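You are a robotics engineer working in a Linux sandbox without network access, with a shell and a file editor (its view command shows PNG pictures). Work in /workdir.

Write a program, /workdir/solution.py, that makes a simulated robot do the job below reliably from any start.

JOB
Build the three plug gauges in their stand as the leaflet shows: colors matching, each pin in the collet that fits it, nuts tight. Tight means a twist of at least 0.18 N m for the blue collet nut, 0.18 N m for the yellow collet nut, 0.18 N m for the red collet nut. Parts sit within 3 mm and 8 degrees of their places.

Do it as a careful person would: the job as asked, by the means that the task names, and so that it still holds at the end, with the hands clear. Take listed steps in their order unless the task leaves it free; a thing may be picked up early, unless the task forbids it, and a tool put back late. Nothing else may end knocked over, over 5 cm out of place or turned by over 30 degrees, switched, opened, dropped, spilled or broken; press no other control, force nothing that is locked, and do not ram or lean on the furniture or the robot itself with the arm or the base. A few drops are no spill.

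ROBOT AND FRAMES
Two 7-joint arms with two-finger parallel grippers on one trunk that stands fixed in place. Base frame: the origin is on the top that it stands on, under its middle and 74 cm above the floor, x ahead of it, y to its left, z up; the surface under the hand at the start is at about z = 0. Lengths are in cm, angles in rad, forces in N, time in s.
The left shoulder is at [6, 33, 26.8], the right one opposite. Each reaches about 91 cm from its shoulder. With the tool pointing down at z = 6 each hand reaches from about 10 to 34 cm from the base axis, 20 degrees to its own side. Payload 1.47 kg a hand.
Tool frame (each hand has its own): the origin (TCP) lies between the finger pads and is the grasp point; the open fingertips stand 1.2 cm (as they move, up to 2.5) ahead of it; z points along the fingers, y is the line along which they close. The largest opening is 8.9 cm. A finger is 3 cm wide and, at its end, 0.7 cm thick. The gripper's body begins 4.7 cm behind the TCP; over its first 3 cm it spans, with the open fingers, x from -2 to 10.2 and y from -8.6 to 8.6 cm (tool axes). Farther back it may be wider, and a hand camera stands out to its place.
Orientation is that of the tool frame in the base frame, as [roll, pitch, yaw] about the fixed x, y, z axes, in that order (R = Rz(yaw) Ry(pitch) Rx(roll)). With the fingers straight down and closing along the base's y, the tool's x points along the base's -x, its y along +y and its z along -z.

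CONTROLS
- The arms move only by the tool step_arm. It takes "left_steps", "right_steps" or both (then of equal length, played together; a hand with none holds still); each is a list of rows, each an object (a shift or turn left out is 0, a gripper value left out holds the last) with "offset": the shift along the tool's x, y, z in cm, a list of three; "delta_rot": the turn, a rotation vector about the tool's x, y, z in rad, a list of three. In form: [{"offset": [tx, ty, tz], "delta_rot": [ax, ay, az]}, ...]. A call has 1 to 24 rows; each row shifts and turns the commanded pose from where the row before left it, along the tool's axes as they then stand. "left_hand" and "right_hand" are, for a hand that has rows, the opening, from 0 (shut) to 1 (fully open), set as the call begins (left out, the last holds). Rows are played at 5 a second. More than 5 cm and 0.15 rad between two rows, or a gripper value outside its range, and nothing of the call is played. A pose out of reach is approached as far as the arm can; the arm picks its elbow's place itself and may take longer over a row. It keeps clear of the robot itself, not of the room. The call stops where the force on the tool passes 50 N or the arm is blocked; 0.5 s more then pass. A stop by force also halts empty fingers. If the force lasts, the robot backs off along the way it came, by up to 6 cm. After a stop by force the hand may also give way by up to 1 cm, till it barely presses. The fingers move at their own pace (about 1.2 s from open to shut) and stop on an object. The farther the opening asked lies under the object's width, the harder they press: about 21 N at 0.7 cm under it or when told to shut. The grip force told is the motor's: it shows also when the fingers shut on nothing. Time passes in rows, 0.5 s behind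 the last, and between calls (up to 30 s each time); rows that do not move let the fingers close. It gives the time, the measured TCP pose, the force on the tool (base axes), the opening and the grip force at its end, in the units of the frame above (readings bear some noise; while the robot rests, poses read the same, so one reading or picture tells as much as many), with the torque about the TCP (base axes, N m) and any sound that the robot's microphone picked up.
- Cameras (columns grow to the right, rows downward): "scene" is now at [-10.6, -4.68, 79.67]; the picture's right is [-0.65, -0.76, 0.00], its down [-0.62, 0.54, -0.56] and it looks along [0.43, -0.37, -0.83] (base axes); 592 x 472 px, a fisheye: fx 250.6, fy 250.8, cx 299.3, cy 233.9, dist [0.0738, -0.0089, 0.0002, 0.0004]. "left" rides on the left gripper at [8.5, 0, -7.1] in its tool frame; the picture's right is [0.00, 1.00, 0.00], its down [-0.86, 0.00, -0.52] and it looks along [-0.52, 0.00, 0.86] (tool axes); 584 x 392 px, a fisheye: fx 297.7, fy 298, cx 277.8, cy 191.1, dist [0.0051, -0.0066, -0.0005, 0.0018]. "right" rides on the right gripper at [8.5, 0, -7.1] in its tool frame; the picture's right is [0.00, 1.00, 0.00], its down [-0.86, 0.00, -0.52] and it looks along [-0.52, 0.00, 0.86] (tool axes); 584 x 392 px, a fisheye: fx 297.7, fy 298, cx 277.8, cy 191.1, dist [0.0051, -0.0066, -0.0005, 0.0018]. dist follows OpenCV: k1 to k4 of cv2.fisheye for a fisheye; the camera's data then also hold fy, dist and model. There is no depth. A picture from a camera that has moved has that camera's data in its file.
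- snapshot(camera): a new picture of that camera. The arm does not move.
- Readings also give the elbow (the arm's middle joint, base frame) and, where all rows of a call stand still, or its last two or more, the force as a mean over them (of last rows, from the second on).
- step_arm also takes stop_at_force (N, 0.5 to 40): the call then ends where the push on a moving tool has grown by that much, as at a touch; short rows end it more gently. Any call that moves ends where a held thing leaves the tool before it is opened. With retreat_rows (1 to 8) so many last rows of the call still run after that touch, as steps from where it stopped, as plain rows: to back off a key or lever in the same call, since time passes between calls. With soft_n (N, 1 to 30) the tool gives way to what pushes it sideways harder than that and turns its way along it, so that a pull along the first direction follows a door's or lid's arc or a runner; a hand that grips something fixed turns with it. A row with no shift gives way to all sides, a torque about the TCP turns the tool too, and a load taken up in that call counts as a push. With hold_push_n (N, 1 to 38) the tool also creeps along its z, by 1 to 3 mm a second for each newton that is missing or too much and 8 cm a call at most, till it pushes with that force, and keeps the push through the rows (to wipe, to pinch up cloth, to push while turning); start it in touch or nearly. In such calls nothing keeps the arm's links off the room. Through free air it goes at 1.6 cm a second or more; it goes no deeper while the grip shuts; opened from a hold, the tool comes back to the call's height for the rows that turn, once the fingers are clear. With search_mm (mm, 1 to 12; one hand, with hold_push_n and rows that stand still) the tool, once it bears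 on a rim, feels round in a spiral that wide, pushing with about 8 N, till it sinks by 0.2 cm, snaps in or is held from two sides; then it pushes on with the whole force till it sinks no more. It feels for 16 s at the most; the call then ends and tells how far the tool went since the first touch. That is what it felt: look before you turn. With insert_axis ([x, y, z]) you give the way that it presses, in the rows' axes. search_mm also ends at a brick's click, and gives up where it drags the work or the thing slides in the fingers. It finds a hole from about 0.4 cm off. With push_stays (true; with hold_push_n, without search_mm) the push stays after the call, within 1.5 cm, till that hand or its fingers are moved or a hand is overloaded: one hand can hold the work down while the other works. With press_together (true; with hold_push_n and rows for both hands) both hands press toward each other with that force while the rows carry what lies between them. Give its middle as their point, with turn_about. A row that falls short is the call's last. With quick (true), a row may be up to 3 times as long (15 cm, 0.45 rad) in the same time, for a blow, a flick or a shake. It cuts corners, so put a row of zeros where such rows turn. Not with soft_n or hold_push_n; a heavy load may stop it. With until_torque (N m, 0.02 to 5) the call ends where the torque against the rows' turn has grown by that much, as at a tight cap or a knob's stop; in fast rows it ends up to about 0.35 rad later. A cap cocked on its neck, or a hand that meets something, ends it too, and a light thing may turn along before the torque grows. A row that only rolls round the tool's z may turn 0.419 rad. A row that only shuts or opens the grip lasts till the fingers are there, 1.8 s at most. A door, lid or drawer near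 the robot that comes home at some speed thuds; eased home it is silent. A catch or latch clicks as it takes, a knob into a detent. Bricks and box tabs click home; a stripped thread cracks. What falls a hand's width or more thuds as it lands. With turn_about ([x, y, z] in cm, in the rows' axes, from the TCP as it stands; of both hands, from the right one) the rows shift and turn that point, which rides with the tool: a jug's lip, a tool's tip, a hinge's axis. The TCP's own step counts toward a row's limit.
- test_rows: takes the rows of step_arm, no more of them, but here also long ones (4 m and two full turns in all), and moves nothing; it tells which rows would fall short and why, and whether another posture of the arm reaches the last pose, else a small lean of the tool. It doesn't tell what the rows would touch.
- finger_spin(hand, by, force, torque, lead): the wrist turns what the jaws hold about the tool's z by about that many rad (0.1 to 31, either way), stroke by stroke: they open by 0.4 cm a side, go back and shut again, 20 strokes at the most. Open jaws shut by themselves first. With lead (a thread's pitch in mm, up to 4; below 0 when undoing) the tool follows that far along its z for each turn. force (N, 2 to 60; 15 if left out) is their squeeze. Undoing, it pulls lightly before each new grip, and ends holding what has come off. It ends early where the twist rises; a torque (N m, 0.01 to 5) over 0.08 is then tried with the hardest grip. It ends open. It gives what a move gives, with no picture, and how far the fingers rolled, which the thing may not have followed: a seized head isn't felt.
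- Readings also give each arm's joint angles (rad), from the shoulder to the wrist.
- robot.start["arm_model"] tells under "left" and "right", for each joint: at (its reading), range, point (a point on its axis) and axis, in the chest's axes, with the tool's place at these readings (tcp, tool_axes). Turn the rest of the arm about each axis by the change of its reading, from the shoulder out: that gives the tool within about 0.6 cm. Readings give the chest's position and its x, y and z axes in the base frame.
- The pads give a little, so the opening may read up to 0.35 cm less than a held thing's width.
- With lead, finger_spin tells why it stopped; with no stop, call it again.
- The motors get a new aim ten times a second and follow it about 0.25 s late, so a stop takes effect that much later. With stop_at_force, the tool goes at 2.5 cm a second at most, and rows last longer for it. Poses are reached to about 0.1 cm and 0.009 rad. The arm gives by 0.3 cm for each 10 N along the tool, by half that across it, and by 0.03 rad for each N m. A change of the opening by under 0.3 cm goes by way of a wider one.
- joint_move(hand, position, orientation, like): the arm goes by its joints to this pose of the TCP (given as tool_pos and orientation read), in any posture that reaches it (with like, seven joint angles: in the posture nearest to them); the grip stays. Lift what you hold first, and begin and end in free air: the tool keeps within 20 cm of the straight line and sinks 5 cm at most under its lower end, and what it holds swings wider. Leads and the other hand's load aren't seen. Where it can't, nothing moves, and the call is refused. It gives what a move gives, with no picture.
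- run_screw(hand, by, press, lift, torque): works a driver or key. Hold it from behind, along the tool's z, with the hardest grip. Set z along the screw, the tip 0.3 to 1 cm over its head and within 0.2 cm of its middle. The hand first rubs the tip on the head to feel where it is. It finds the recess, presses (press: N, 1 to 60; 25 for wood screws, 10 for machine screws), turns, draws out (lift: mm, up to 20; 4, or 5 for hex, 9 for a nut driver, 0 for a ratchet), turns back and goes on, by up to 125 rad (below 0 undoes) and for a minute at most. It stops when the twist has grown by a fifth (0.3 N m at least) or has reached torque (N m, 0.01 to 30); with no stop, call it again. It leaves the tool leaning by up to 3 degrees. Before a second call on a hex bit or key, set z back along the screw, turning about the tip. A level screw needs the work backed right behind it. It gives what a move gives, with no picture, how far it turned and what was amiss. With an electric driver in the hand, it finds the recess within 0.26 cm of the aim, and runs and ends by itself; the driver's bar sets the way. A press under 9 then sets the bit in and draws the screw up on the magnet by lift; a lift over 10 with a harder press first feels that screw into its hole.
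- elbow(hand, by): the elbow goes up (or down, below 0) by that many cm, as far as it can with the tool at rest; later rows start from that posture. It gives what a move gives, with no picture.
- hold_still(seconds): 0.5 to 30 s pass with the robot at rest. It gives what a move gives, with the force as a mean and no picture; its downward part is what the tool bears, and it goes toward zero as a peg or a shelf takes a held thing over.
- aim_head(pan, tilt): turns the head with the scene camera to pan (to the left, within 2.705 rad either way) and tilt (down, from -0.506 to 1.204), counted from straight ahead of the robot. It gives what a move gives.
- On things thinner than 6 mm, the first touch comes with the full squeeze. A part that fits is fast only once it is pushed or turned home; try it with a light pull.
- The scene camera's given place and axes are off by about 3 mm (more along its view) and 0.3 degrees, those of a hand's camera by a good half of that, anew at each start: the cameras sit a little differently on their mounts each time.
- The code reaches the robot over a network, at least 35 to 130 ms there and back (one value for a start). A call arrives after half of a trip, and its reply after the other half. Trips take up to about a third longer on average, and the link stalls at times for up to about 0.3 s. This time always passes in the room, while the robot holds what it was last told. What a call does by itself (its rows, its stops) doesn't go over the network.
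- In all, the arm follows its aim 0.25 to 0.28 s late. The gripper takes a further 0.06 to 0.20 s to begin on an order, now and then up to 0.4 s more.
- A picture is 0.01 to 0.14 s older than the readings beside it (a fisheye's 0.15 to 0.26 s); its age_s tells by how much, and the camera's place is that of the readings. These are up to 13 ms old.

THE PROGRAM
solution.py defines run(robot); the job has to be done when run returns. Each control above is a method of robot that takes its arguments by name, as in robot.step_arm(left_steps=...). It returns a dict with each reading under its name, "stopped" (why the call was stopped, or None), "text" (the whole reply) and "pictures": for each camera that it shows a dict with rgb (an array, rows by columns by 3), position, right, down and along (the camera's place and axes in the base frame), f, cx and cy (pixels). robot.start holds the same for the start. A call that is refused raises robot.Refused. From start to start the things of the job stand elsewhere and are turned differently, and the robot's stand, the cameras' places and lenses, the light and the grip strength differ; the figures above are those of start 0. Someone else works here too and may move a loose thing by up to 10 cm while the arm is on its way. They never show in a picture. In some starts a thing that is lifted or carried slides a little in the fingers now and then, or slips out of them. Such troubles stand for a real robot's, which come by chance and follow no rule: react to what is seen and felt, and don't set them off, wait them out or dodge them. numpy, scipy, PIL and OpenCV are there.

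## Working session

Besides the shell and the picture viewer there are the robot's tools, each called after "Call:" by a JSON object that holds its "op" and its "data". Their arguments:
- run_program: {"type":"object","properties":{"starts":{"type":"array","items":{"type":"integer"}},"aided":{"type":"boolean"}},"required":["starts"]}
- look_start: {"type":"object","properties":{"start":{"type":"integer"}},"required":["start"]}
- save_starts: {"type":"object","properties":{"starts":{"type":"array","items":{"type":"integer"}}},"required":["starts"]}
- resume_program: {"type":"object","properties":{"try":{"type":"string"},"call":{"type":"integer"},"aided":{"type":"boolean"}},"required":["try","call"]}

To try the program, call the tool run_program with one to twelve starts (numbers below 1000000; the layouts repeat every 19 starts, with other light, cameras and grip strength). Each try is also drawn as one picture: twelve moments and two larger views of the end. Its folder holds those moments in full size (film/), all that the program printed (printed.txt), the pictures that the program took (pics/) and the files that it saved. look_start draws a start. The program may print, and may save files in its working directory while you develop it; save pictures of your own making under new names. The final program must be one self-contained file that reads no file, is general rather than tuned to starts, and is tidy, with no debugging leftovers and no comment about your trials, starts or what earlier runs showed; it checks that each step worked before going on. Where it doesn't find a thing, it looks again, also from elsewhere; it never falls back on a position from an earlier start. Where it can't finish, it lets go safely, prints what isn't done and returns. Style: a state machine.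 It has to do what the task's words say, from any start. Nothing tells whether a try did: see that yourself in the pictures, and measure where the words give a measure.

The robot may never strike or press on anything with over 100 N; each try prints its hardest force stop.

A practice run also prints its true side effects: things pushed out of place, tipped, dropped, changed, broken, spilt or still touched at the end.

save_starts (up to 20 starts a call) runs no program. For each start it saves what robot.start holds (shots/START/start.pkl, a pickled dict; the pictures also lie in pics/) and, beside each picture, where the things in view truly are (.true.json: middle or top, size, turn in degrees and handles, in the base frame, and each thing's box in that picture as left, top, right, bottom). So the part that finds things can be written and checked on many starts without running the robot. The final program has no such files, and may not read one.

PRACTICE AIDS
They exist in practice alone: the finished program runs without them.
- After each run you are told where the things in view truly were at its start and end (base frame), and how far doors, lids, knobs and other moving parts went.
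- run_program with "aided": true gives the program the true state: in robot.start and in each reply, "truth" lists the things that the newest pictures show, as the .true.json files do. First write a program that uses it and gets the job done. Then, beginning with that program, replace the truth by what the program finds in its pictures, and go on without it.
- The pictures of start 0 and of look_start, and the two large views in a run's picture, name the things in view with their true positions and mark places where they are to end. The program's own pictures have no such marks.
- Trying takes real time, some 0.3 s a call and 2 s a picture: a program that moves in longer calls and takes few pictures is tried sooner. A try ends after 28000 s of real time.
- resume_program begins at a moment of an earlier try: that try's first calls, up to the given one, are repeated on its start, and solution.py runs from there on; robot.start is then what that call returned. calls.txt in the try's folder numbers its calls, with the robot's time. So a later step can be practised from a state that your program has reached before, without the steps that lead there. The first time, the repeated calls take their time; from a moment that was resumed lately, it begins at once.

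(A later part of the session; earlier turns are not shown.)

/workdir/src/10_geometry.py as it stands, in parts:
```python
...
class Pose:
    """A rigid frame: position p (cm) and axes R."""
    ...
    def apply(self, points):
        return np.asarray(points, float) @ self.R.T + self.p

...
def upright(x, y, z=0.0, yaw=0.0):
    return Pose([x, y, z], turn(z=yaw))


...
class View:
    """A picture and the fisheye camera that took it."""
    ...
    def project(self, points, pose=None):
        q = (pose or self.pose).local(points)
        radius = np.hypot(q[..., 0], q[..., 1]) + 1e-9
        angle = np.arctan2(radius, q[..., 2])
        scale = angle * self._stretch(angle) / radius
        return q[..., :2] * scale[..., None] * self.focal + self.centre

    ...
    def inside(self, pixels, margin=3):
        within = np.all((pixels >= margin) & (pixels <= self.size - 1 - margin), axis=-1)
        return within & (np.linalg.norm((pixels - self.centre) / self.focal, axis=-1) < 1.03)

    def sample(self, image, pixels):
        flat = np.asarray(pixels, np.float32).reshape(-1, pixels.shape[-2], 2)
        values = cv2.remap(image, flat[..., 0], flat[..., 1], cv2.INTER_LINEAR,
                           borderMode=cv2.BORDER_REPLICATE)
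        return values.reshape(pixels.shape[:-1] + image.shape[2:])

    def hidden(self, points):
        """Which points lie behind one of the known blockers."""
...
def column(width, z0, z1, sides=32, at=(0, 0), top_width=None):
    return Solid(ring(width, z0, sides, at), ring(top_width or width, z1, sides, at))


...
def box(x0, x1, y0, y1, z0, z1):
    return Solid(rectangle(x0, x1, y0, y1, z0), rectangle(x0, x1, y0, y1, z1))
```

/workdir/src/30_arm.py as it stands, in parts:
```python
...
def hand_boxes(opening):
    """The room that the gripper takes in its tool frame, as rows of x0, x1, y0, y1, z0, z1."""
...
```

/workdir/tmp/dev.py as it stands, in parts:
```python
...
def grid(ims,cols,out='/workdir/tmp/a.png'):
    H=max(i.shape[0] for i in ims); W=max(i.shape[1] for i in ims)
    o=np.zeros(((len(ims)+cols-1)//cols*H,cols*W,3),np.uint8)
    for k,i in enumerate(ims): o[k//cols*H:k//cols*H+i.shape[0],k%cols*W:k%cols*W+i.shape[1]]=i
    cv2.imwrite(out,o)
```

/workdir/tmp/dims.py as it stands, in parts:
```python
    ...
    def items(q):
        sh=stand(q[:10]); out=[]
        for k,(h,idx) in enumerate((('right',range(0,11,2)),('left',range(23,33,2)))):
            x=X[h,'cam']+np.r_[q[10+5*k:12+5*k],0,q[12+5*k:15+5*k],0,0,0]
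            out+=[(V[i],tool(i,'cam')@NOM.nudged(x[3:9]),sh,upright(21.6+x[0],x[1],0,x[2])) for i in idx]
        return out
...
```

```bash
cd /workdir; cat src/30_arm.py tmp/exp4.py tmp/dev.py tmp/layouts.py
```

```text
# ----------------------------------------------------------------------------
# The arms
# ----------------------------------------------------------------------------

class Trouble(Exception):
    """A step did not work; the state machine decides how to go on."""


class Link:
    """The robot's controls, with the newest readings kept."""

    def __init__(self, robot):
        self.robot, self.readings = robot, robot.start

    def __call__(self, control, **arguments):
        try:
            reply = getattr(self.robot, control)(**arguments)
        except self.robot.Refused as refusal:
            raise Trouble(f"{control} was refused: {refusal}") from None
        if "left_tool_pos" in reply:
            self.readings = reply
        return reply


def hand_boxes(opening):
    """The room that the gripper takes in its tool frame, as rows of x0, x1, y0, y1, z0, z1."""
    half = opening / 2
    tip = -2.99 + np.sqrt(5.5 ** 2 - (half - 0.9) ** 2)
    finger = [(1.5, 0.0, 0.8, tip - 1.2, tip), (1.5, 0.0, 1.4, tip - 3.2, tip - 1.2),
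              (1.7, 0.0, 2.8, tip - 4.4, tip - 3.2), (1.9, 0.0, 4.2, tip - 7.6, tip - 4.4)]
    boxes = [[-x, x, *sorted((side * (half + y0), side * (half + y1))), z0, z1]
             for side in (-1, 1) for x, y0, y1, z0, z1 in finger]
    span = max(half + 4.2, 5.6)
    return np.array(boxes + [[-2.0, 2.0, -span, span, -11.0, -4.7], [0.0, 10.2, -4.6, 4.6, -11.0, -4.7],
                             [-4.0, 4.0, -5.2, 5.2, -19.0, -7.7], [-6.0, 6.0, -6.0, 6.0, -30.0, -19.0]])


class Arm:
    """One arm with its gripper and its camera."""

    def __init__(self, link, name):
        self.link, self.name = link, name
        model = link.robot.start["arm_model"][name]
        self.base = np.array(model["point"][0][:2], float)
        self.side = np.sign(self.base[1])
        self.wrist_sense = -np.sign(np.dot(model["axis"][6], model["tool_axes"][2]))
        self.bias = np.zeros(3)
        self.mount = self.pose.inverse() @ View(link.robot.start["pictures"][name]).pose

    def reading(self, what):
        return self.link.readings[f"{self.name}_{what}"]

    @property
    def pose(self):
        axes = Rotation.from_euler("xyz", self.reading("orientation")).as_matrix()
        return Pose(self.bias + self.reading("tool_pos"), axes)

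    @property
    def opening(self):
        return float(self.reading("opening"))

    def polar(self, point):
        """Distance and bearing of a point from this arm's base."""
        x, y = point[:2] - self.base
        return np.hypot(x, y), np.arctan2(y, x)

    def swivel(self, pose):
        """The hand's turn on the wrist: 0 and 2 pi, the camera toward the base, are its ends."""
        return (pose.yaw - self.polar(pose.p)[1]) % (2 * np.pi)

    def stance(self, radius, outward, z, swivel, lean=0.0):
        """A tool pose given about the base, mirrored for the two arms."""
        bearing = self.side * outward
        x, y = self.base + radius * np.array([np.cos(bearing), np.sin(bearing)])
        return tool_down(x, y, z, bearing + self.side * swivel, lean)

    def sweep(self, start, goal, nearest):
        """Poses from start to goal that pass in front of the base and stay within the wrist's range."""
        (r0, a0), (r1, a1) = self.polar(start.p), self.polar(goal.p)
        wrist = np.pi + self.wrist_sense * self.reading("joint angles")[6]
        s0, s1 = wrist + wrap(self.swivel(start) - wrist), self.swivel(goal)
        lean0, lean1 = turn(z=-start.yaw) @ start.R, turn(z=-goal.yaw) @ goal.R
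        span = np.clip(abs(a1 - a0), 1e-3, 3.0)
        count = int(np.clip(max(span / 0.2, abs(s1 - s0) / 0.6, np.linalg.norm(goal.p - start.p) / 8), 1, 12))
        poses = []
        for share in np.arange(1, count) / count:
            radius = np.sin(span) / (np.sin(span * (1 - share)) / r0 + np.sin(span * share) / r1)
            radius, bearing = max(radius, nearest), a0 + (a1 - a0) * share
            x, y = self.base + radius * np.array([np.cos(bearing), np.sin(bearing)])
            lean = lean0 @ turn(*rotvec(lean0.T @ lean1) * share)
            poses.append(Pose([x, y, start.p[2] + (goal.p[2] - start.p[2]) * share],
                              turn(z=bearing + s0 + (s1 - s0) * share) @ lean))
        return poses + [goal]

    def rows(self, goals, stride, twist=0.14):
        rows, start = [], self.pose
        for goal in goals:
            shift, spin = goal.p - start.p, rotvec(start.R.T @ goal.R)
            count = int(max(1, np.ceil(np.linalg.norm(shift) / stride), np.ceil(np.linalg.norm(spin) / twist)))
            for k in range(count):
                offset = (start.R @ turn(*spin * k / count)).T @ shift / count
                rows.append({"offset": offset.tolist(), "delta_rot": (spin / count).tolist()})
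            start = goal
        return rows

    def reaches(self, goals):
        reply = self.link("test_rows", **{f"{self.name}_steps": self.rows(goals, 400, 4)})
        return "every row is in reach" in reply["text"]

    def play(self, rows, opening=None, **options):
        """Plays rows; returns why they were stopped, if they were."""
        if opening is not None:
            options[f"{self.name}_hand"] = float(np.clip(opening / MAX_OPENING, 0, 1))
        for first in range(0, len(rows), 24):
            stopped = self.link("step_arm", **{f"{self.name}_steps": rows[first:first + 24]}, **options)["stopped"]
            if stopped:
                return stopped
        return None

    def move(self, goals, stride=4.0, rest=0, **options):
        stopped = self.play(self.rows(goals, stride) + [STILL] * rest, **options)
        miss = self.pose.inverse() @ goals[-1]
        if stopped or np.linalg.norm(miss.p) > 1.5 or np.linalg.norm(rotvec(miss.R)) > 0.08:
            raise Trouble(f"the {self.name} arm did not get there ({stopped or 'out of reach'})")

    def settle(self, goal, tolerance=0.07, **options):
        """Corrects in small steps till the tool stands at goal."""
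        for _ in range(5):
            miss = goal.p - self.pose.p
            if (np.linalg.norm(miss * [1, 1, 0.4]) < tolerance
                    and np.linalg.norm(rotvec(goal.R @ self.pose.R.T)) < 0.012):
                break
            self.move([goal], stride=0.6, rest=1, **options)

    def shift(self, offset, stride=1.0, **options):
        """A straight move along the base's axes; returns why it was stopped, if it was."""
        return self.play(self.rows([self.pose.shifted(*offset)], stride), **options)

    def grip(self, opening):
        self.play([STILL] * 3, opening=opening)
        for _ in range(4):
            before = self.opening
            self.play([STILL])
            if abs(self.opening - before) < 0.06:
                break

    def look(self):
        """A picture from the resting hand, with its fingers marked as hiding things."""
        self.play([STILL] * 2)
        picture = self.link("snapshot", camera=self.name)["pictures"][self.name]
        view = View(picture, self.pose @ self.mount)
        view.tool = self.pose
        fingers = hand_boxes(self.opening)[:9] + [-0.1, 0.1, -0.03, 0.03, -0.1, 0.1]
        view.blockers = [(view.tool, [box(*limits) for limits in fingers])]
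        return view
import pickle
def run(robot):
    link=Link(robot); shots=[]
    arms=[Arm(link,n) for n in ('left','right')]
    def rec(v,name):
        shots.append(dict(name=name,view=dict(v.__dict__,rgb=v.rgb.astype(np.uint8),pose=(v.pose.p,v.pose.R),blockers=None,tool=(v.tool.p,v.tool.R) if hasattr(v,'tool') else None),opening=link.readings.get(name+'_opening'),readings={k:x for k,x in link.readings.items() if k!='pictures'}))
    def go(a,goal):
        up=a.pose.at_height(max(a.pose.p[2],34))
        path=[up]+a.sweep(up,goal,22)
        if not a.reaches(path): print('NO REACH',a.name,goal.p); return False
        a.move(path); return True
    for a in sorted(arms,key=lambda a:-a.side*a.pose.p[1]):
        go(a,a.stance(27,0.4,36,1.1,0.45))
    link('aim_head',pan=0,tilt=1.2); link('hold_still',seconds=.5)
    rec(View(link('snapshot',camera='scene')['pictures']['scene']),'scene')
    for a in arms:
        rec(a.look(),a.name)
        if go(a,a.stance(31,-0.8,36,0.8,0.4)): rec(a.look(),a.name)
        go(a,a.stance(27,0.4,36,1.1,0.45))
    pickle.dump(shots,open('shots.pkl','wb'))
import glob,sys,pickle,numpy as np
np.set_printoptions(precision=3,suppress=True,linewidth=200)
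for _f in sorted(glob.glob('/workdir/src/*.py')):
    exec(compile(open(_f).read(),_f,'exec'))
def zoom(view,X,half=45,sc=5,gamma=0.7,pts=None):
    u,v=view.project(np.array(X,float)); 
    M=np.array([[sc,0,(half-u)*sc],[0,sc,(half-v)*sc]],float)
    im=cv2.warpAffine(view.rgb,M,(2*half*sc,2*half*sc),flags=cv2.INTER_CUBIC)
    im=((np.clip(im,0,255)/255)**gamma*255).astype(np.uint8)[:,:,::-1].copy()
    if pts is not None:
        for q in pts: 
            a=M@np.r_[q,1]; cv2.circle(im,(int(a[0]*16),int(a[1]*16)),14,(0,255,0),-1,cv2.LINE_AA,4)
    return im[::-1,::-1].copy()
def grid(ims,cols,out='/workdir/tmp/a.png'):
    H=max(i.shape[0] for i in ims); W=max(i.shape[1] for i in ims)
    o=np.zeros(((len(ims)+cols-1)//cols*H,cols*W,3),np.uint8)
    for k,i in enumerate(ims): o[k//cols*H:k//cols*H+i.shape[0],k%cols*W:k%cols*W+i.shape[1]]=i
    cv2.imwrite(out,o)
import json,glob,numpy as np
L={}
for s in range(19):
    T={}
    for f in glob.glob(f'shots/{s}/pics/*.true.json'):
        for t in json.load(open(f))['things']: T[t['name']]=t
    L[s]=T
if __name__=='__main__':
    names=sorted({n for T in L.values() for n in T})
    print(names)
    for s,T in L.items():
        print(s,'; '.join(f"{n.replace('gauge ','').replace('collet nut','nut')} {T[n]['centre'][0]:.0f},{T[n]['centre'][1]:.0f}"+(f" y{T[n]['yaw']:.0f}" if n in('leaflet','pin block') else '')+(f" TILT{T[n]['tilt']}" if T[n]['tilt'] else '') for n in names if n in T))
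    for n in names: print(n,{tuple(T[n]['size']) for T in L.values() if n in T},{T[n]['centre'][2] for T in L.values() if n in T})
```

View /workdir/start0/pics/000_scene.png

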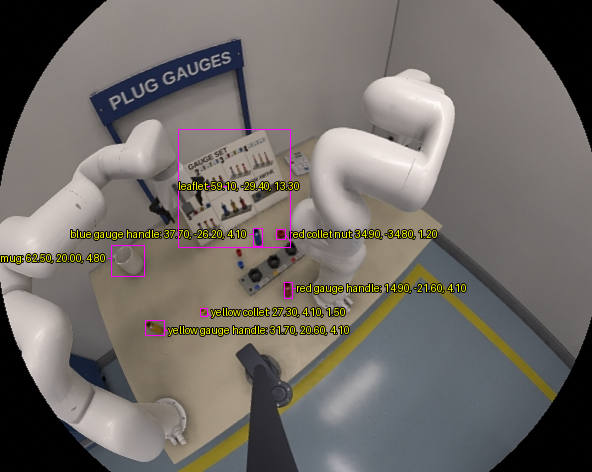

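```bash
cd /workdir; python3 tmp/layouts.py; cat tmp/dims2.py | head -80
```

```text
['blue collet', 'blue collet nut', 'blue gauge handle', 'calculator', 'leaflet', 'medium gauge pin', 'mug', 'pin block', 'red collet', 'red collet nut', 'red gauge handle', 'thick gauge pin', 'thin gauge pin', 'yellow collet', 'yellow collet nut', 'yellow gauge handle']
0 blue collet 34,-16; blue nut 35,-41; blue handle 38,-26; leaflet 59,-29 y-93; medium pin 37,-50; mug 62,20; pin block 39,-54 y-70; red collet 38,-18; red nut 35,-35; red handle 15,-22; thick pin 39,-54; thin pin 40,-58; yellow collet 27,4; yellow nut 8,-46; yellow handle 32,21
1 blue collet 1,18; blue nut 10,-1; blue handle 10,11; leaflet 46,6 y-91; medium pin 26,-23; pin block 25,-27 y-97; red collet 26,18; red nut 17,-30; red handle 1,10; thick pin 25,-27; thin pin 25,-32; yellow collet 21,-1; yellow nut 29,-8; yellow handle 17,-20
2 blue collet 31,18; blue nut 20,-10; blue handle 49,20; leaflet 57,-20 y-78; medium pin 31,-41; mug 62,30; pin block 32,-45 y-79; red collet 32,-12; red nut 39,-22; red handle 25,14; thick pin 32,-45; thin pin 32,-50; yellow collet 40,4; yellow nut 20,-35; yellow handle 14,3
3 blue collet 29,5; blue nut 34,6; blue handle 34,18; leaflet 55,-12 y-88; medium pin 33,-22; mug 58,40; pin block 30,-25 y-125; red collet 27,33; red nut 30,-11; red handle 2,8; thick pin 30,-25; thin pin 28,-29; yellow collet 36,27; yellow nut 1,-16; yellow handle 31,-1
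4 blue collet 45,5; blue nut 14,-4; blue handle 35,-1; calculator 62,-37; leaflet 61,6 y-91; medium pin 32,-23; pin block 34,-27 y-59; red collet 46,24; red nut 13,-25; red handle 46,10; thick pin 34,-27; thin pin 37,-30; yellow collet 25,24; yellow nut 11,-14; yellow handle 12,3
5 blue collet 35,-25; blue nut 18,-17; blue handle 27,3; calculator 62,-57; leaflet 56,-23 y-92; medium pin 29,-39; mug 62,30; pin block 30,-44 y-83; red collet 38,-19; red nut 34,-14; red handle 20,20; thick pin 30,-44; thin pin 30,-48; yellow collet 28,22; yellow nut 32,-32; yellow handle 21,-1
6 blue collet 36,-10; blue nut 28,-51; blue handle 35,-6; calculator 56,-47; leaflet 54,-2 y-86; medium pin 28,-32; pin block 28,-37 y-86; red collet 32,7; red nut 40,-31; red handle 40,6; thick pin 28,-37; thin pin 29,-41; yellow collet 29,26; yellow nut 38,-24; yellow handle 29,-8
7 blue collet 20,4; blue nut 32,-25; blue handle 20,26; leaflet 60,2 y-90; medium pin 42,-14; mug 62,40; pin block 42,-19 y-79; red collet 44,5; red nut 42,-6; red handle 28,26; thick pin 42,-19; thin pin 43,-23; yellow collet 36,13; yellow nut 13,-7; yellow handle 16,-0
8 blue collet 24,16; blue nut 37,-11; blue handle 30,1; leaflet 54,-14 y-87; medium pin 34,-31; mug 58,35; pin block 32,-35 y-115; red collet 31,-11; red nut 17,-39; red handle 10,15; thick pin 32,-35; thin pin 31,-39; yellow collet 22,10; yellow nut 33,-19; yellow handle 32,8
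9 blue collet 20,19; blue nut 39,-37; blue handle 32,17; calculator 56,-42; leaflet 54,-6 y-89; medium pin 26,-27; mug 58,45; pin block 26,-32 y-96; red collet 31,10; red nut 16,-21; red handle 22,27; thick pin 26,-32; thin pin 26,-36; yellow collet 6,22; yellow nut 38,-15; yellow handle 40,-4
10 blue collet 35,6; blue nut 40,-24; blue handle 30,24; leaflet 60,1 y-91; medium pin 33,-26; mug 62,40; pin block 31,-30 y-115; red collet 38,26; red nut 26,-48; red handle 29,14; thick pin 31,-30; thin pin 29,-34; yellow collet 14,18; yellow nut 36,-13; yellow handle 15,13
11 blue collet 44,19; blue nut 35,-36; blue handle 35,44; leaflet 60,14 y-85; medium pin 29,-16; mug 62,50; pin block 28,-20 y-101; red collet 13,43; red nut 36,11; red handle 15,13; thick pin 28,-20; thin pin 27,-25; yellow collet 13,8; yellow nut 34,-5; yellow handle 38,4
12 blue collet 15,16; blue nut 36,-41; blue handle 22,32; leaflet 60,6 y-88; medium pin 42,-16; mug 62,40; pin block 40,-20 y-119; red collet 32,10; red nut 25,-35; red handle 38,-0; thick pin 40,-20; thin pin 38,-24; yellow collet 28,27; yellow nut 37,-6; yellow handle 39,10
13 blue collet 14,26; blue nut 39,9; blue handle 36,1; leaflet 60,4 y-85; medium pin 36,-21; mug 62,50; pin block 34,-25 y-108; red collet 45,16; red nut 17,-24; red handle 32,34; thick pin 34,-25; thin pin 33,-29; yellow collet 41,33; yellow nut 7,-10; yellow handle 43,42
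14 blue collet 19,37; blue nut 22,10; blue handle 27,17; leaflet 49,6 y-90; medium pin 25,-16; mug 52,55; red collet 22,51; red nut 15,-24; red handle 34,18; thick pin 26,-21; thin pin 26,-25; yellow collet 37,33; yellow nut 28,7; yellow handle 9,10
15 blue collet 21,7; blue nut 43,-8; blue handle 14,20; leaflet 58,11 y-89; medium pin 26,-24; mug 62,45; pin block 25,-28 y-111; red collet 45,3; red nut 47,-26; red handle 19,17; thick pin 25,-28; thin pin 23,-32; yellow collet 20,24; yellow nut 55,-22; yellow handle 33,24
16 blue collet 10,9; blue nut 27,-43; blue handle 5,-8; leaflet 58,-24 y-83; medium pin 35,-45; mug 62,20; pin block 36,-49 y-78; red collet 37,1; red nut 25,-66; red handle 28,1; thick pin 36,-49; thin pin 37,-53; yellow collet 42,-21; yellow nut 42,-63; yellow handle 38,-28
17 blue collet 41,-10; blue nut 36,-18; blue handle 12,12; calculator 62,-57; leaflet 60,-11 y-92; medium pin 29,-36; mug 62,30; pin block 32,-40 y-53; red collet 28,5; red nut 40,-3; red handle 12,-5; thick pin 32,-40; thin pin 34,-44; yellow collet 18,8; yellow nut 16,-15; yellow handle 39,3
18 blue collet 45,2; blue nut 20,-29; blue handle 35,-1; calculator 62,-37; leaflet 60,2 y-96; medium pin 40,-16; pin block 40,-21 y-88; red collet 39,33; red nut 38,-8; red handle 32,33; thick pin 40,-21; thin pin 40,-25; yellow collet 20,33; yellow nut 32,-12; yellow handle 44,35
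blue collet {(2.1, 2.1, 2.9)} {1.5}
blue collet nut {(3.2, 3.2, 2.3)} {1.2}
blue gauge handle {(2.4, 2.8, 8.2)} {4.1}
calculator {(10.0, 14.5, 2.0)} {1.0}
leaflet {(42.0, 19.3, 26.5)} {13.3}
medium gauge pin {(1.0, 1.0, 6.4)} {3.7}
mug {(11.6, 7.8, 9.5)} {4.8}
pin block {(14.4, 5.0, 2.6)} {1.3}
red collet {(2.1, 2.1, 2.9)} {1.5}
red collet nut {(3.2, 3.2, 2.3)} {1.2}
red gauge handle {(2.4, 2.8, 8.2)} {4.1}
thick gauge pin {(1.2, 1.2, 6.4)} {3.7}
thin gauge pin {(0.8, 0.8, 6.4)} {3.7}
yellow collet {(2.1, 2.1, 2.9)} {1.5}
yellow collet nut {(3.2, 3.2, 2.3)} {1.2}
yellow gauge handle {(2.4, 2.8, 8.2)} {4.1}
__name__='x'
exec(open('tmp/dims.py').read())
sh=stand([8,1.2,3.8,4.0,-3.9,-2.7,-2.7,.9,.95,2.8]); M={}
for h,idx in (('right',range(11)),('left',range(23,33))):
    def arr(x): return [(V[i],tool(i,'cam')@NOM.nudged(x[3:9]),sh,upright(21.6+x[0],x[1],0,x[2])) for i in idx]
    f=Fit(arr,[1,1,.05,.2,.2,.2,.004,.004,.004],(6,5,4,3,2,2)); M[h]=NOM.nudged(f.x[3:9]); print(h,f.x,f.deviation)
def cam(i): return tool(i,'cam')@M[S[i]['cam']]

class Sh2(Shape):
    def edges(self,eye):
        a=Shape(self.solids,spacing=.1).edges(eye); out=[a]
        for m in self.marks:
            p,al,_=points_along(m,np.roll(m,-1,0),.1); out.append((p,np.cross(al,[0,0,1]),al))
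        return [np.vstack(x) for x in zip(*out)]
def handle(d):
    w,h,wt,t1,H,b,zb,z0=d
    return Sh2([column(w,z0,h,6),column(wt,h,t1),column(wt,t1,H,top_width=wt-.2)],[ring(b,zb)])
def collet(d):
    ws,h,wh,H,b,zb,z0=d
    return Sh2([column(ws,z0,h),column(wh,h,H)],[ring(b,zb)])
def nut(d):
    w,h,wt,H,b,zb,z0=d
    return Sh2([column(w,z0,h),column(w-.1,h,H,top_width=wt)],[ring(b,zb)])
ims=[]
for name,mk,d0,idx,xy,yaw,half in [('handle',handle,[2.4,5.9,2.2,8.1,8.2,1.65,8.1,0],[11,12,13],(40.4,-4.1),-89+90,62),('handle',handle,[2.4,5.9,2.2,8.1,8.2,1.65,8.1,0],[33,34,35],(32.5,17.4),-13+90,62),
   ('collet',collet,[1.6,2.2,2.1,2.85,1.25,2.8,0],[14,15,16],(30.6,9.8),0,37),('nut',nut,[3.2,1.9,2.8,2.3,1.3,2.2,0],[17,18,19],(38.5,-14.8),0,46)]:
    d=np.array(d0,float)
    f=Fit(lambda x:[(V[i],cam(i),mk(d),upright(xy[0]+x[0],xy[1]+x[1],0,np.radians(yaw)+x[2])) for i in idx],[.3,.3,.1 if name=='handle' else 1e-4])
    n=len(d)
    items=lambda q:[(V[i],cam(i),mk(q[:n]),upright(xy[0]+q[n],xy[1]+q[n+1],0,np.radians(yaw)+f.x[2])) for i in idx]
    q,m=dimfit(items,np.r_[d,f.x[:2]],3); print(name,f.x,f.support,q,m)
    for v,c,s_,p in items(q)[:2]:
        v.pose=c; ims.append(zoom(v,p.p+[0,0,4.6 if name=='handle' else 1.4],half,round(186/half),pts=v.project(p.apply(s_.edges(p.local(c.p))[0][::2]))))
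grid(ims,4)
```

```bash
cd /workdir; cat > tmp/sv.py <<'E'
exec(open('/workdir/tmp/dev.py').read())
__n=__name__; __name__='x'; exec(open('/workdir/tmp/layouts.py').read()); __name__=__n
import re
SETS={int(re.search(r'start(\d+)',d).group(1)):d for d in sorted(glob.glob('/workdir/runs/01[0-2]_start*'))}
def mkview(s):
    v=View.__new__(View); v.__dict__.update(s['view']); v.rgb=v.rgb.astype(np.float32); v.pose=Pose(*v.pose); v.blockers=[]
    if v.tool is not None:
        v.tool=Pose(*v.tool)
        fingers = hand_boxes(s['opening'])[:9] + [-0.1, 0.1, -0.03, 0.03, -0.1, 0.1]
        v.blockers=[(v.tool,[box(*l) for l in fingers])]
    v.readings=s['readings']; v.name=s['name']
    return v
def load(st):
    return [mkview(s) for s in pickle.load(open(SETS[st]+'/shots.pkl','rb'))]
def bgr(a): return np.clip(a,0,255).astype(np.uint8)[:,:,::-1].copy()
E
cat > tmp/t1.py <<'E'
exec(open('/workdir/tmp/sv.py').read())
V=load(int(sys.argv[1]))
grid([bgr(v.rgb) for v in V],3)
E
python3 tmp/t1.py 1
```

```text
(no output)
```

View /workdir/tmp/a.png

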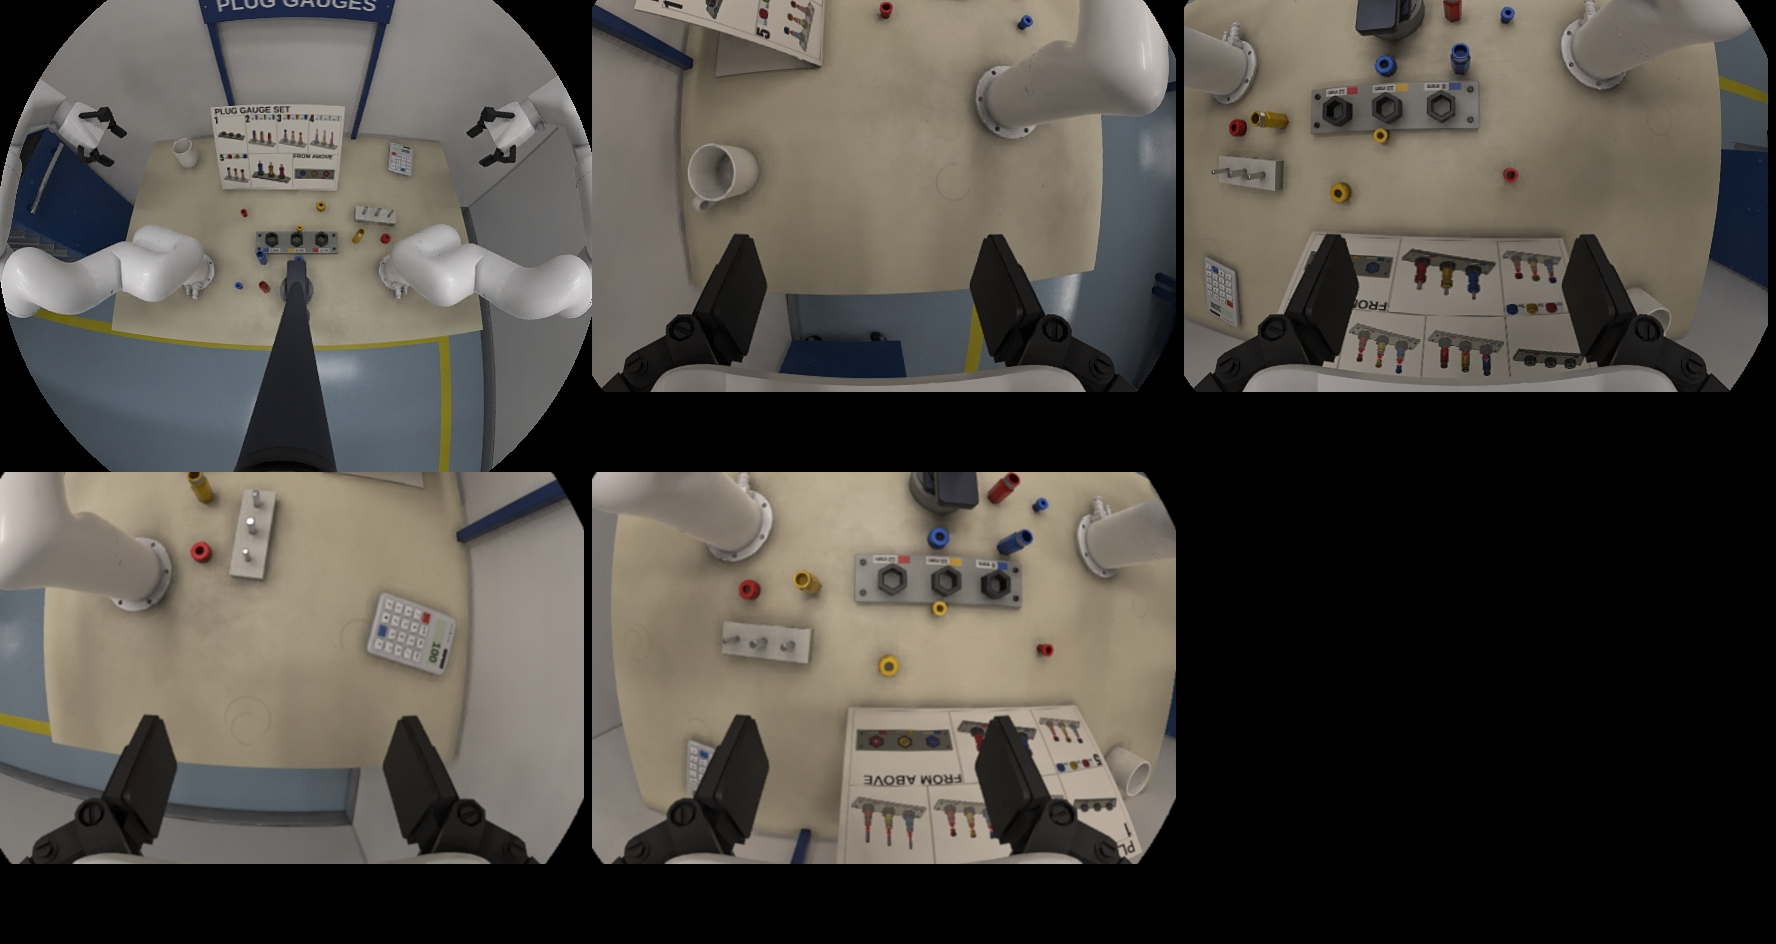

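```bash
cd /workdir; cat > tmp/t2.py <<'E'
exec(open('/workdir/tmp/sv.py').read())
ims=[]
for st in SETS:
    V=load(st); im=bgr(V[int(sys.argv[1])].rgb); im=cv2.resize(im,None,fx=.75,fy=.75,interpolation=cv2.INTER_AREA); cv2.putText(im,str(st),(5,20),0,.7,(0,255,0),2); ims.append(im)
grid(ims,4)
E
python3 tmp/t2.py 4
```

```text
(no output)
```

View /workdir/tmp/a.png

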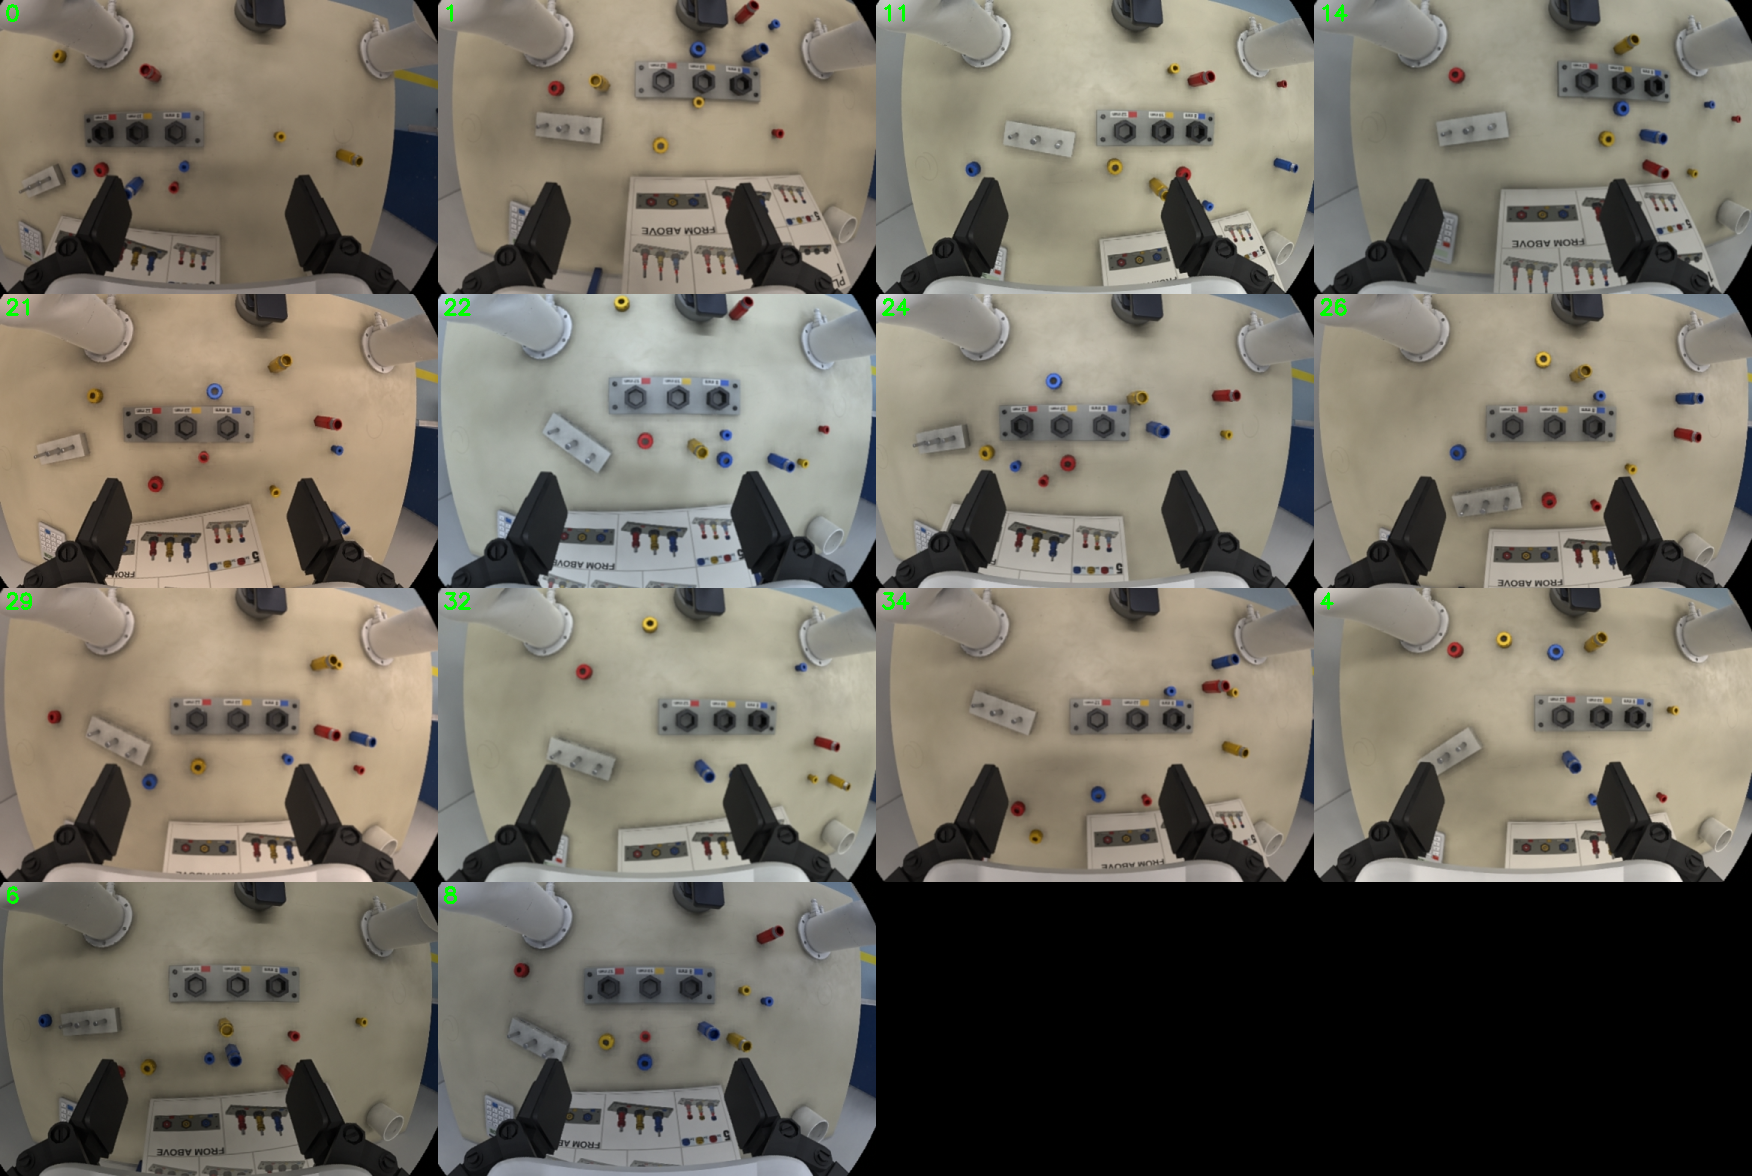

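```bash
cd /workdir; cat > tmp/t3.py <<'E'
exec(open('/workdir/tmp/sv.py').read())
xs=np.arange(-15,70,.25); ys=np.arange(-75,75,.25)
G=np.stack(np.meshgrid(xs[::-1],ys[::-1],indexing='ij'),-1); G=np.concatenate([G,np.zeros(G.shape[:2]+(1,))],-1)
def chroma(v):
    l=np.log(cv2.GaussianBlur(v.rgb,(0,0),.7)+4)
    c=np.stack([l[...,0]-l[...,1],l[...,2]-l[...,1],l[...,1]],-1)
    P=G[40:240:4,60:-60:4].reshape(-1,3); px=v.project(P); ok=v.inside(px)&~v.hidden(P)
    s=v.sample(c,px[ok]); m=np.median(s,0)
    return c-m,m
ims=[]
for st in map(int,sys.argv[1:]):
    V=load(st)
    for v in V:
        c,m=chroma(v); print(st,v.name,m)
        im=np.stack([128+c[...,1]*500,128+c[...,2]*100,128+c[...,0]*500],-1)
        ims.append(np.clip(im,0,255).astype(np.uint8))
    ims.append(bgr(V[4].rgb))
grid(ims,3)
E
python3 tmp/t3.py 1
```

```text
1 scene [ 0.051 -0.138  4.868]
1 left [ 0.075 -0.154  4.842]
1 left [ 0.076 -0.159  4.714]
1 right [ 0.085 -0.165  4.956]
1 right [ 0.087 -0.17   4.921]
```

View /workdir/tmp/a.png

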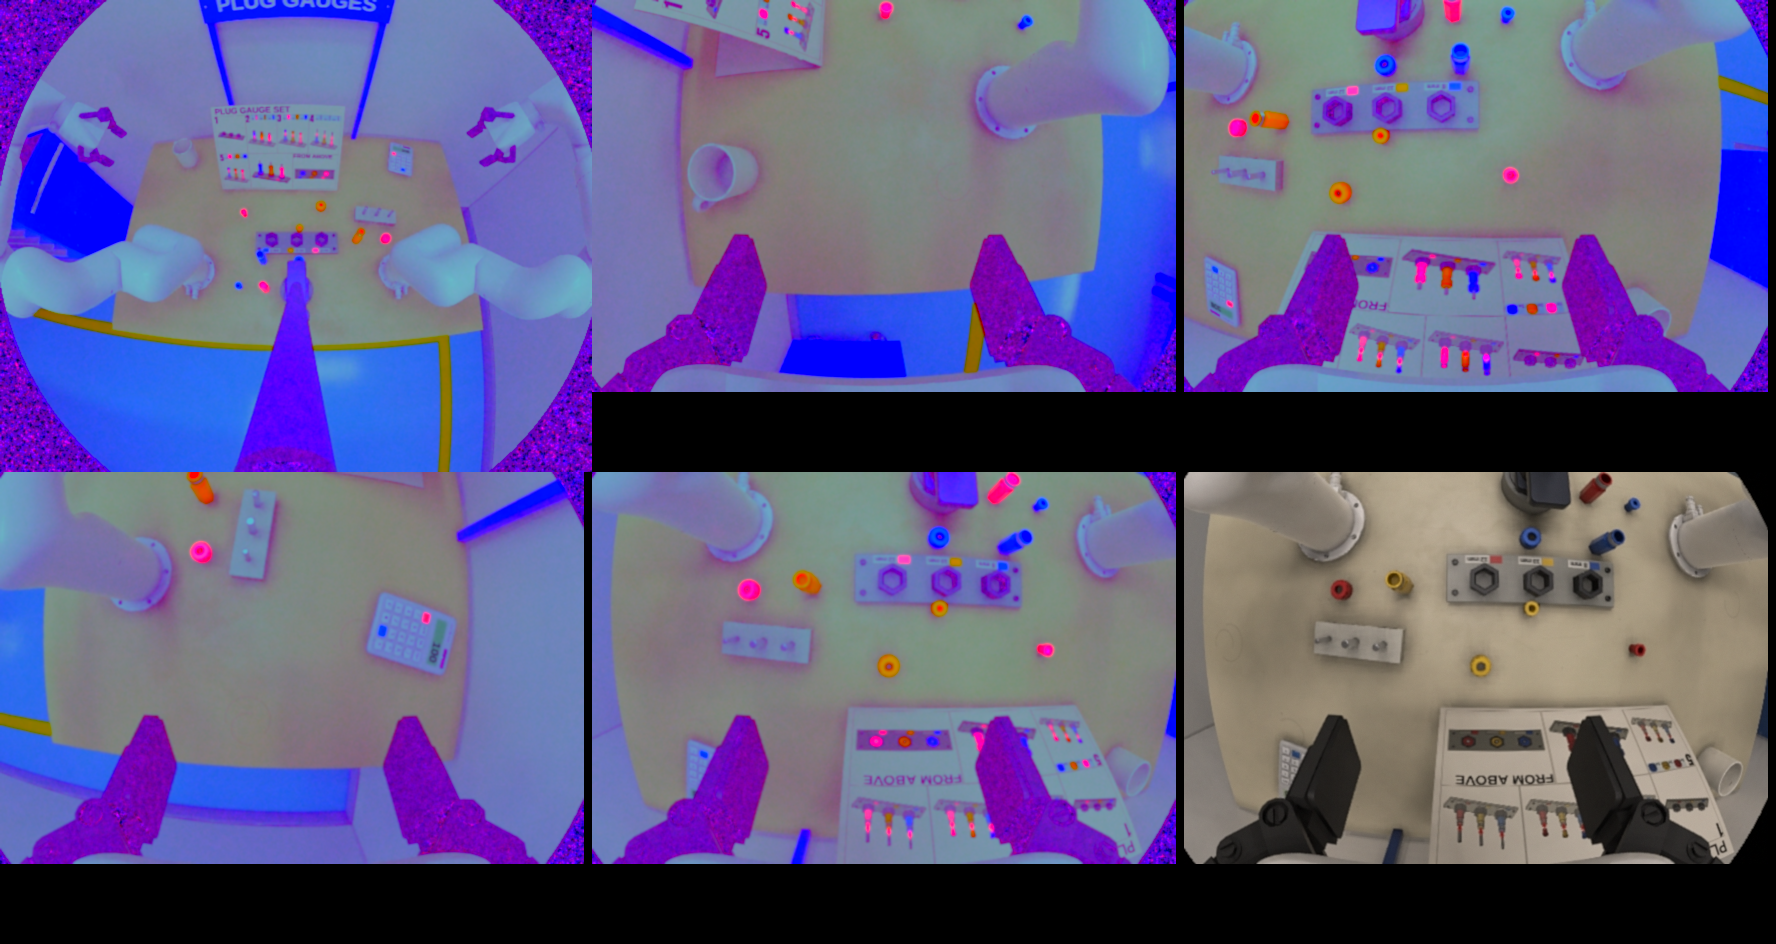

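```bash
cd /workdir; cat > tmp/t4.py <<'E'
exec(open('/workdir/tmp/sv.py').read())
xs=np.arange(-15,70,.4); ys=np.arange(-75,75,.4)
G=np.stack(np.meshgrid(xs[::-1],ys[::-1],indexing='ij'),-1); G=np.concatenate([G,np.zeros(G.shape[:2]+(1,))],-1)
def chroma(v):
    l=np.log(cv2.GaussianBlur(v.rgb,(0,0),.7)+4)
    c=np.stack([l[...,0]-l[...,1],l[...,2]-l[...,1],l[...,1]],-1)
    P=G[30:150:3,40:-40:3].reshape(-1,3); px=v.project(P); ok=v.inside(px)&~v.hidden(P)
    s=v.sample(c,px[ok]); m=np.median(s,0)
    return c-m,m
ims=[]
for st in SETS:
    V=load(st); M=[]
    for v in V:
        c,m=chroma(v)
        px=v.project(G); ok=v.inside(px)&~v.hidden(G.reshape(-1,3)).reshape(G.shape[:2])
        s=v.sample(c,px)
        g=s[...,1]-s[...,0]*0.5+np.maximum(0,-s[...,2]-0.6)
        M.append(np.where(ok,np.maximum(g,np.abs(s[...,0])*.5),9))
    m=np.min(M,0)
    im=cv2.applyColorMap(np.clip(m*255/0.2,0,255).astype(np.uint8),cv2.COLORMAP_VIRIDIS)
    cv2.putText(im,str(st),(5,20),0,.7,(0,0,255),2)
    ims.append(im)
grid(ims,4)
E
python3 tmp/t4.py
```

```text
(no output)
```

View /workdir/tmp/a.png

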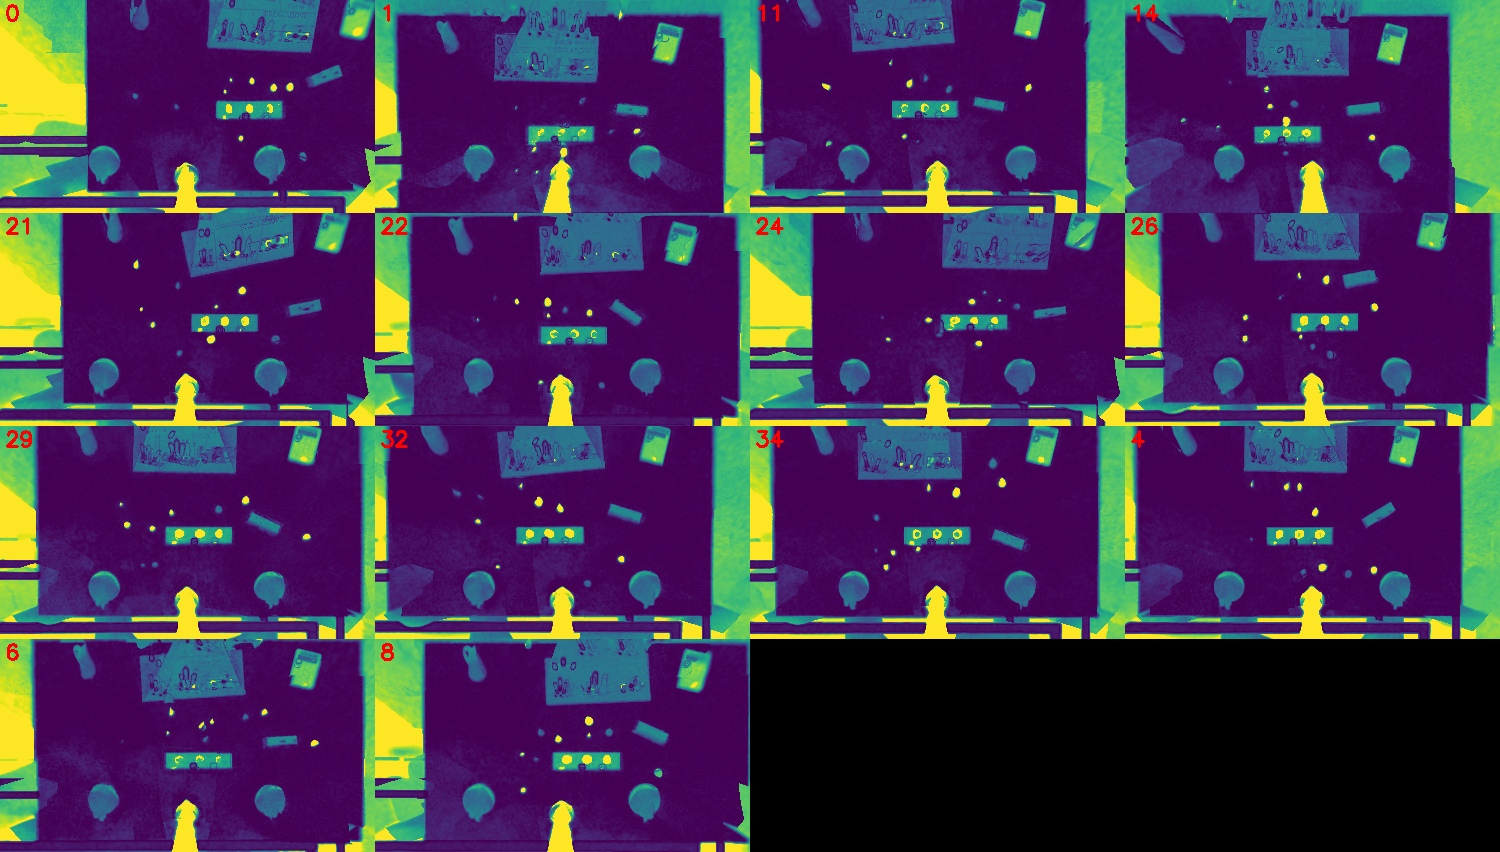

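```bash
cd /workdir
cat > tmp/t5.py <<'E'
exec(open('/workdir/tmp/sv.py').read())
xs=np.arange(0,55,1.5); ys=np.arange(-55,55,1.5)
G=np.stack(np.meshgrid(xs,ys,[0],indexing='ij'),-1).reshape(-1,3)
def chroma(v):
    l=np.log(cv2.GaussianBlur(v.rgb,(0,0),.6)+8)
    c=np.stack([l[...,0]-l[...,1],l[...,2]-l[...,1],l[...,1]],-1)
    px=v.project(G); ok=v.inside(px)&~v.hidden(G)
    return c-np.median(v.sample(c,px[ok]),0)
S={'handle':[column(2.0,.3,6.3,8)],'collet':[column(1.3,.3,2.6)],'nut':[column(2.8,.2,2.0)]}
im=np.zeros((800,800,3),np.uint8)
acc={}
for st in SETS:
    V=load(st); T=L[st%19]
    for v in V:
        c=chroma(v)
        for n,t in T.items():
            w=n.split()
            if w[0] not in('red','blue','yellow'): continue
            P=upright(*t['centre'][:2]); m=np.zeros(v.size[::-1],np.uint8)
            if not v.inside(v.project(P.p),15) or v.hidden(P.p[None])[0] or v.name=='scene': continue
            for s in S[w[-1]]: cv2.fillConvexPoly(m,cv2.convexHull(np.round(v.project(P.apply(s.corners))*8).astype(np.int32)),1,shift=3)
            acc.setdefault(w[0],[]).append(c[m>0])
    v=V[4]; c=chroma(v); acc.setdefault('all',[]).append(c.reshape(-1,3)[::7][v.rgb.reshape(-1,3)[::7].max(1)>12])
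for k,col in(('all',(90,90,90)),('red',(0,0,255)),('blue',(255,80,0)),('yellow',(0,255,255))):
    a=np.vstack(acc[k]); print(k,np.percentile(a,[5,25,50,75,95],axis=0).T)
    H,_,_=np.histogram2d(-a[:,1],a[:,0],400,[[-2,2],[-2,2]]); H=cv2.resize(np.clip(np.log1p(H)/4,0,1),(800,800))
    im=np.maximum(im,(H[...,None]*col).astype(np.uint8))
for t in range(0,800,100): cv2.line(im,(t,0),(t,800),(0,80,0)); cv2.line(im,(0,t),(800,t),(0,80,0))
cv2.imwrite('tmp/a.png',im)
E
python3 tmp/t5.py
```

```text
all [[-0.051 -0.022 -0.003  0.003  0.012]
 [-0.023 -0.009  0.01   0.08   0.133]
 [-1.298 -0.182 -0.034  0.071  0.17 ]]
red [[ 0.151  0.535  0.845  1.017  1.284]
 [-0.034  0.     0.044  0.105  0.138]
 [-2.049 -1.401 -1.187 -0.902 -0.479]]
blue [[-0.517 -0.396 -0.292 -0.152 -0.043]
 [ 0.169  0.409  0.589  0.681  0.817]
 [-1.529 -0.987 -0.803 -0.597 -0.311]]
yellow [[ 0.052  0.119  0.147  0.173  0.224]
 [-1.301 -0.938 -0.727 -0.461 -0.127]
 [-1.013 -0.564 -0.393 -0.205  0.036]]
```

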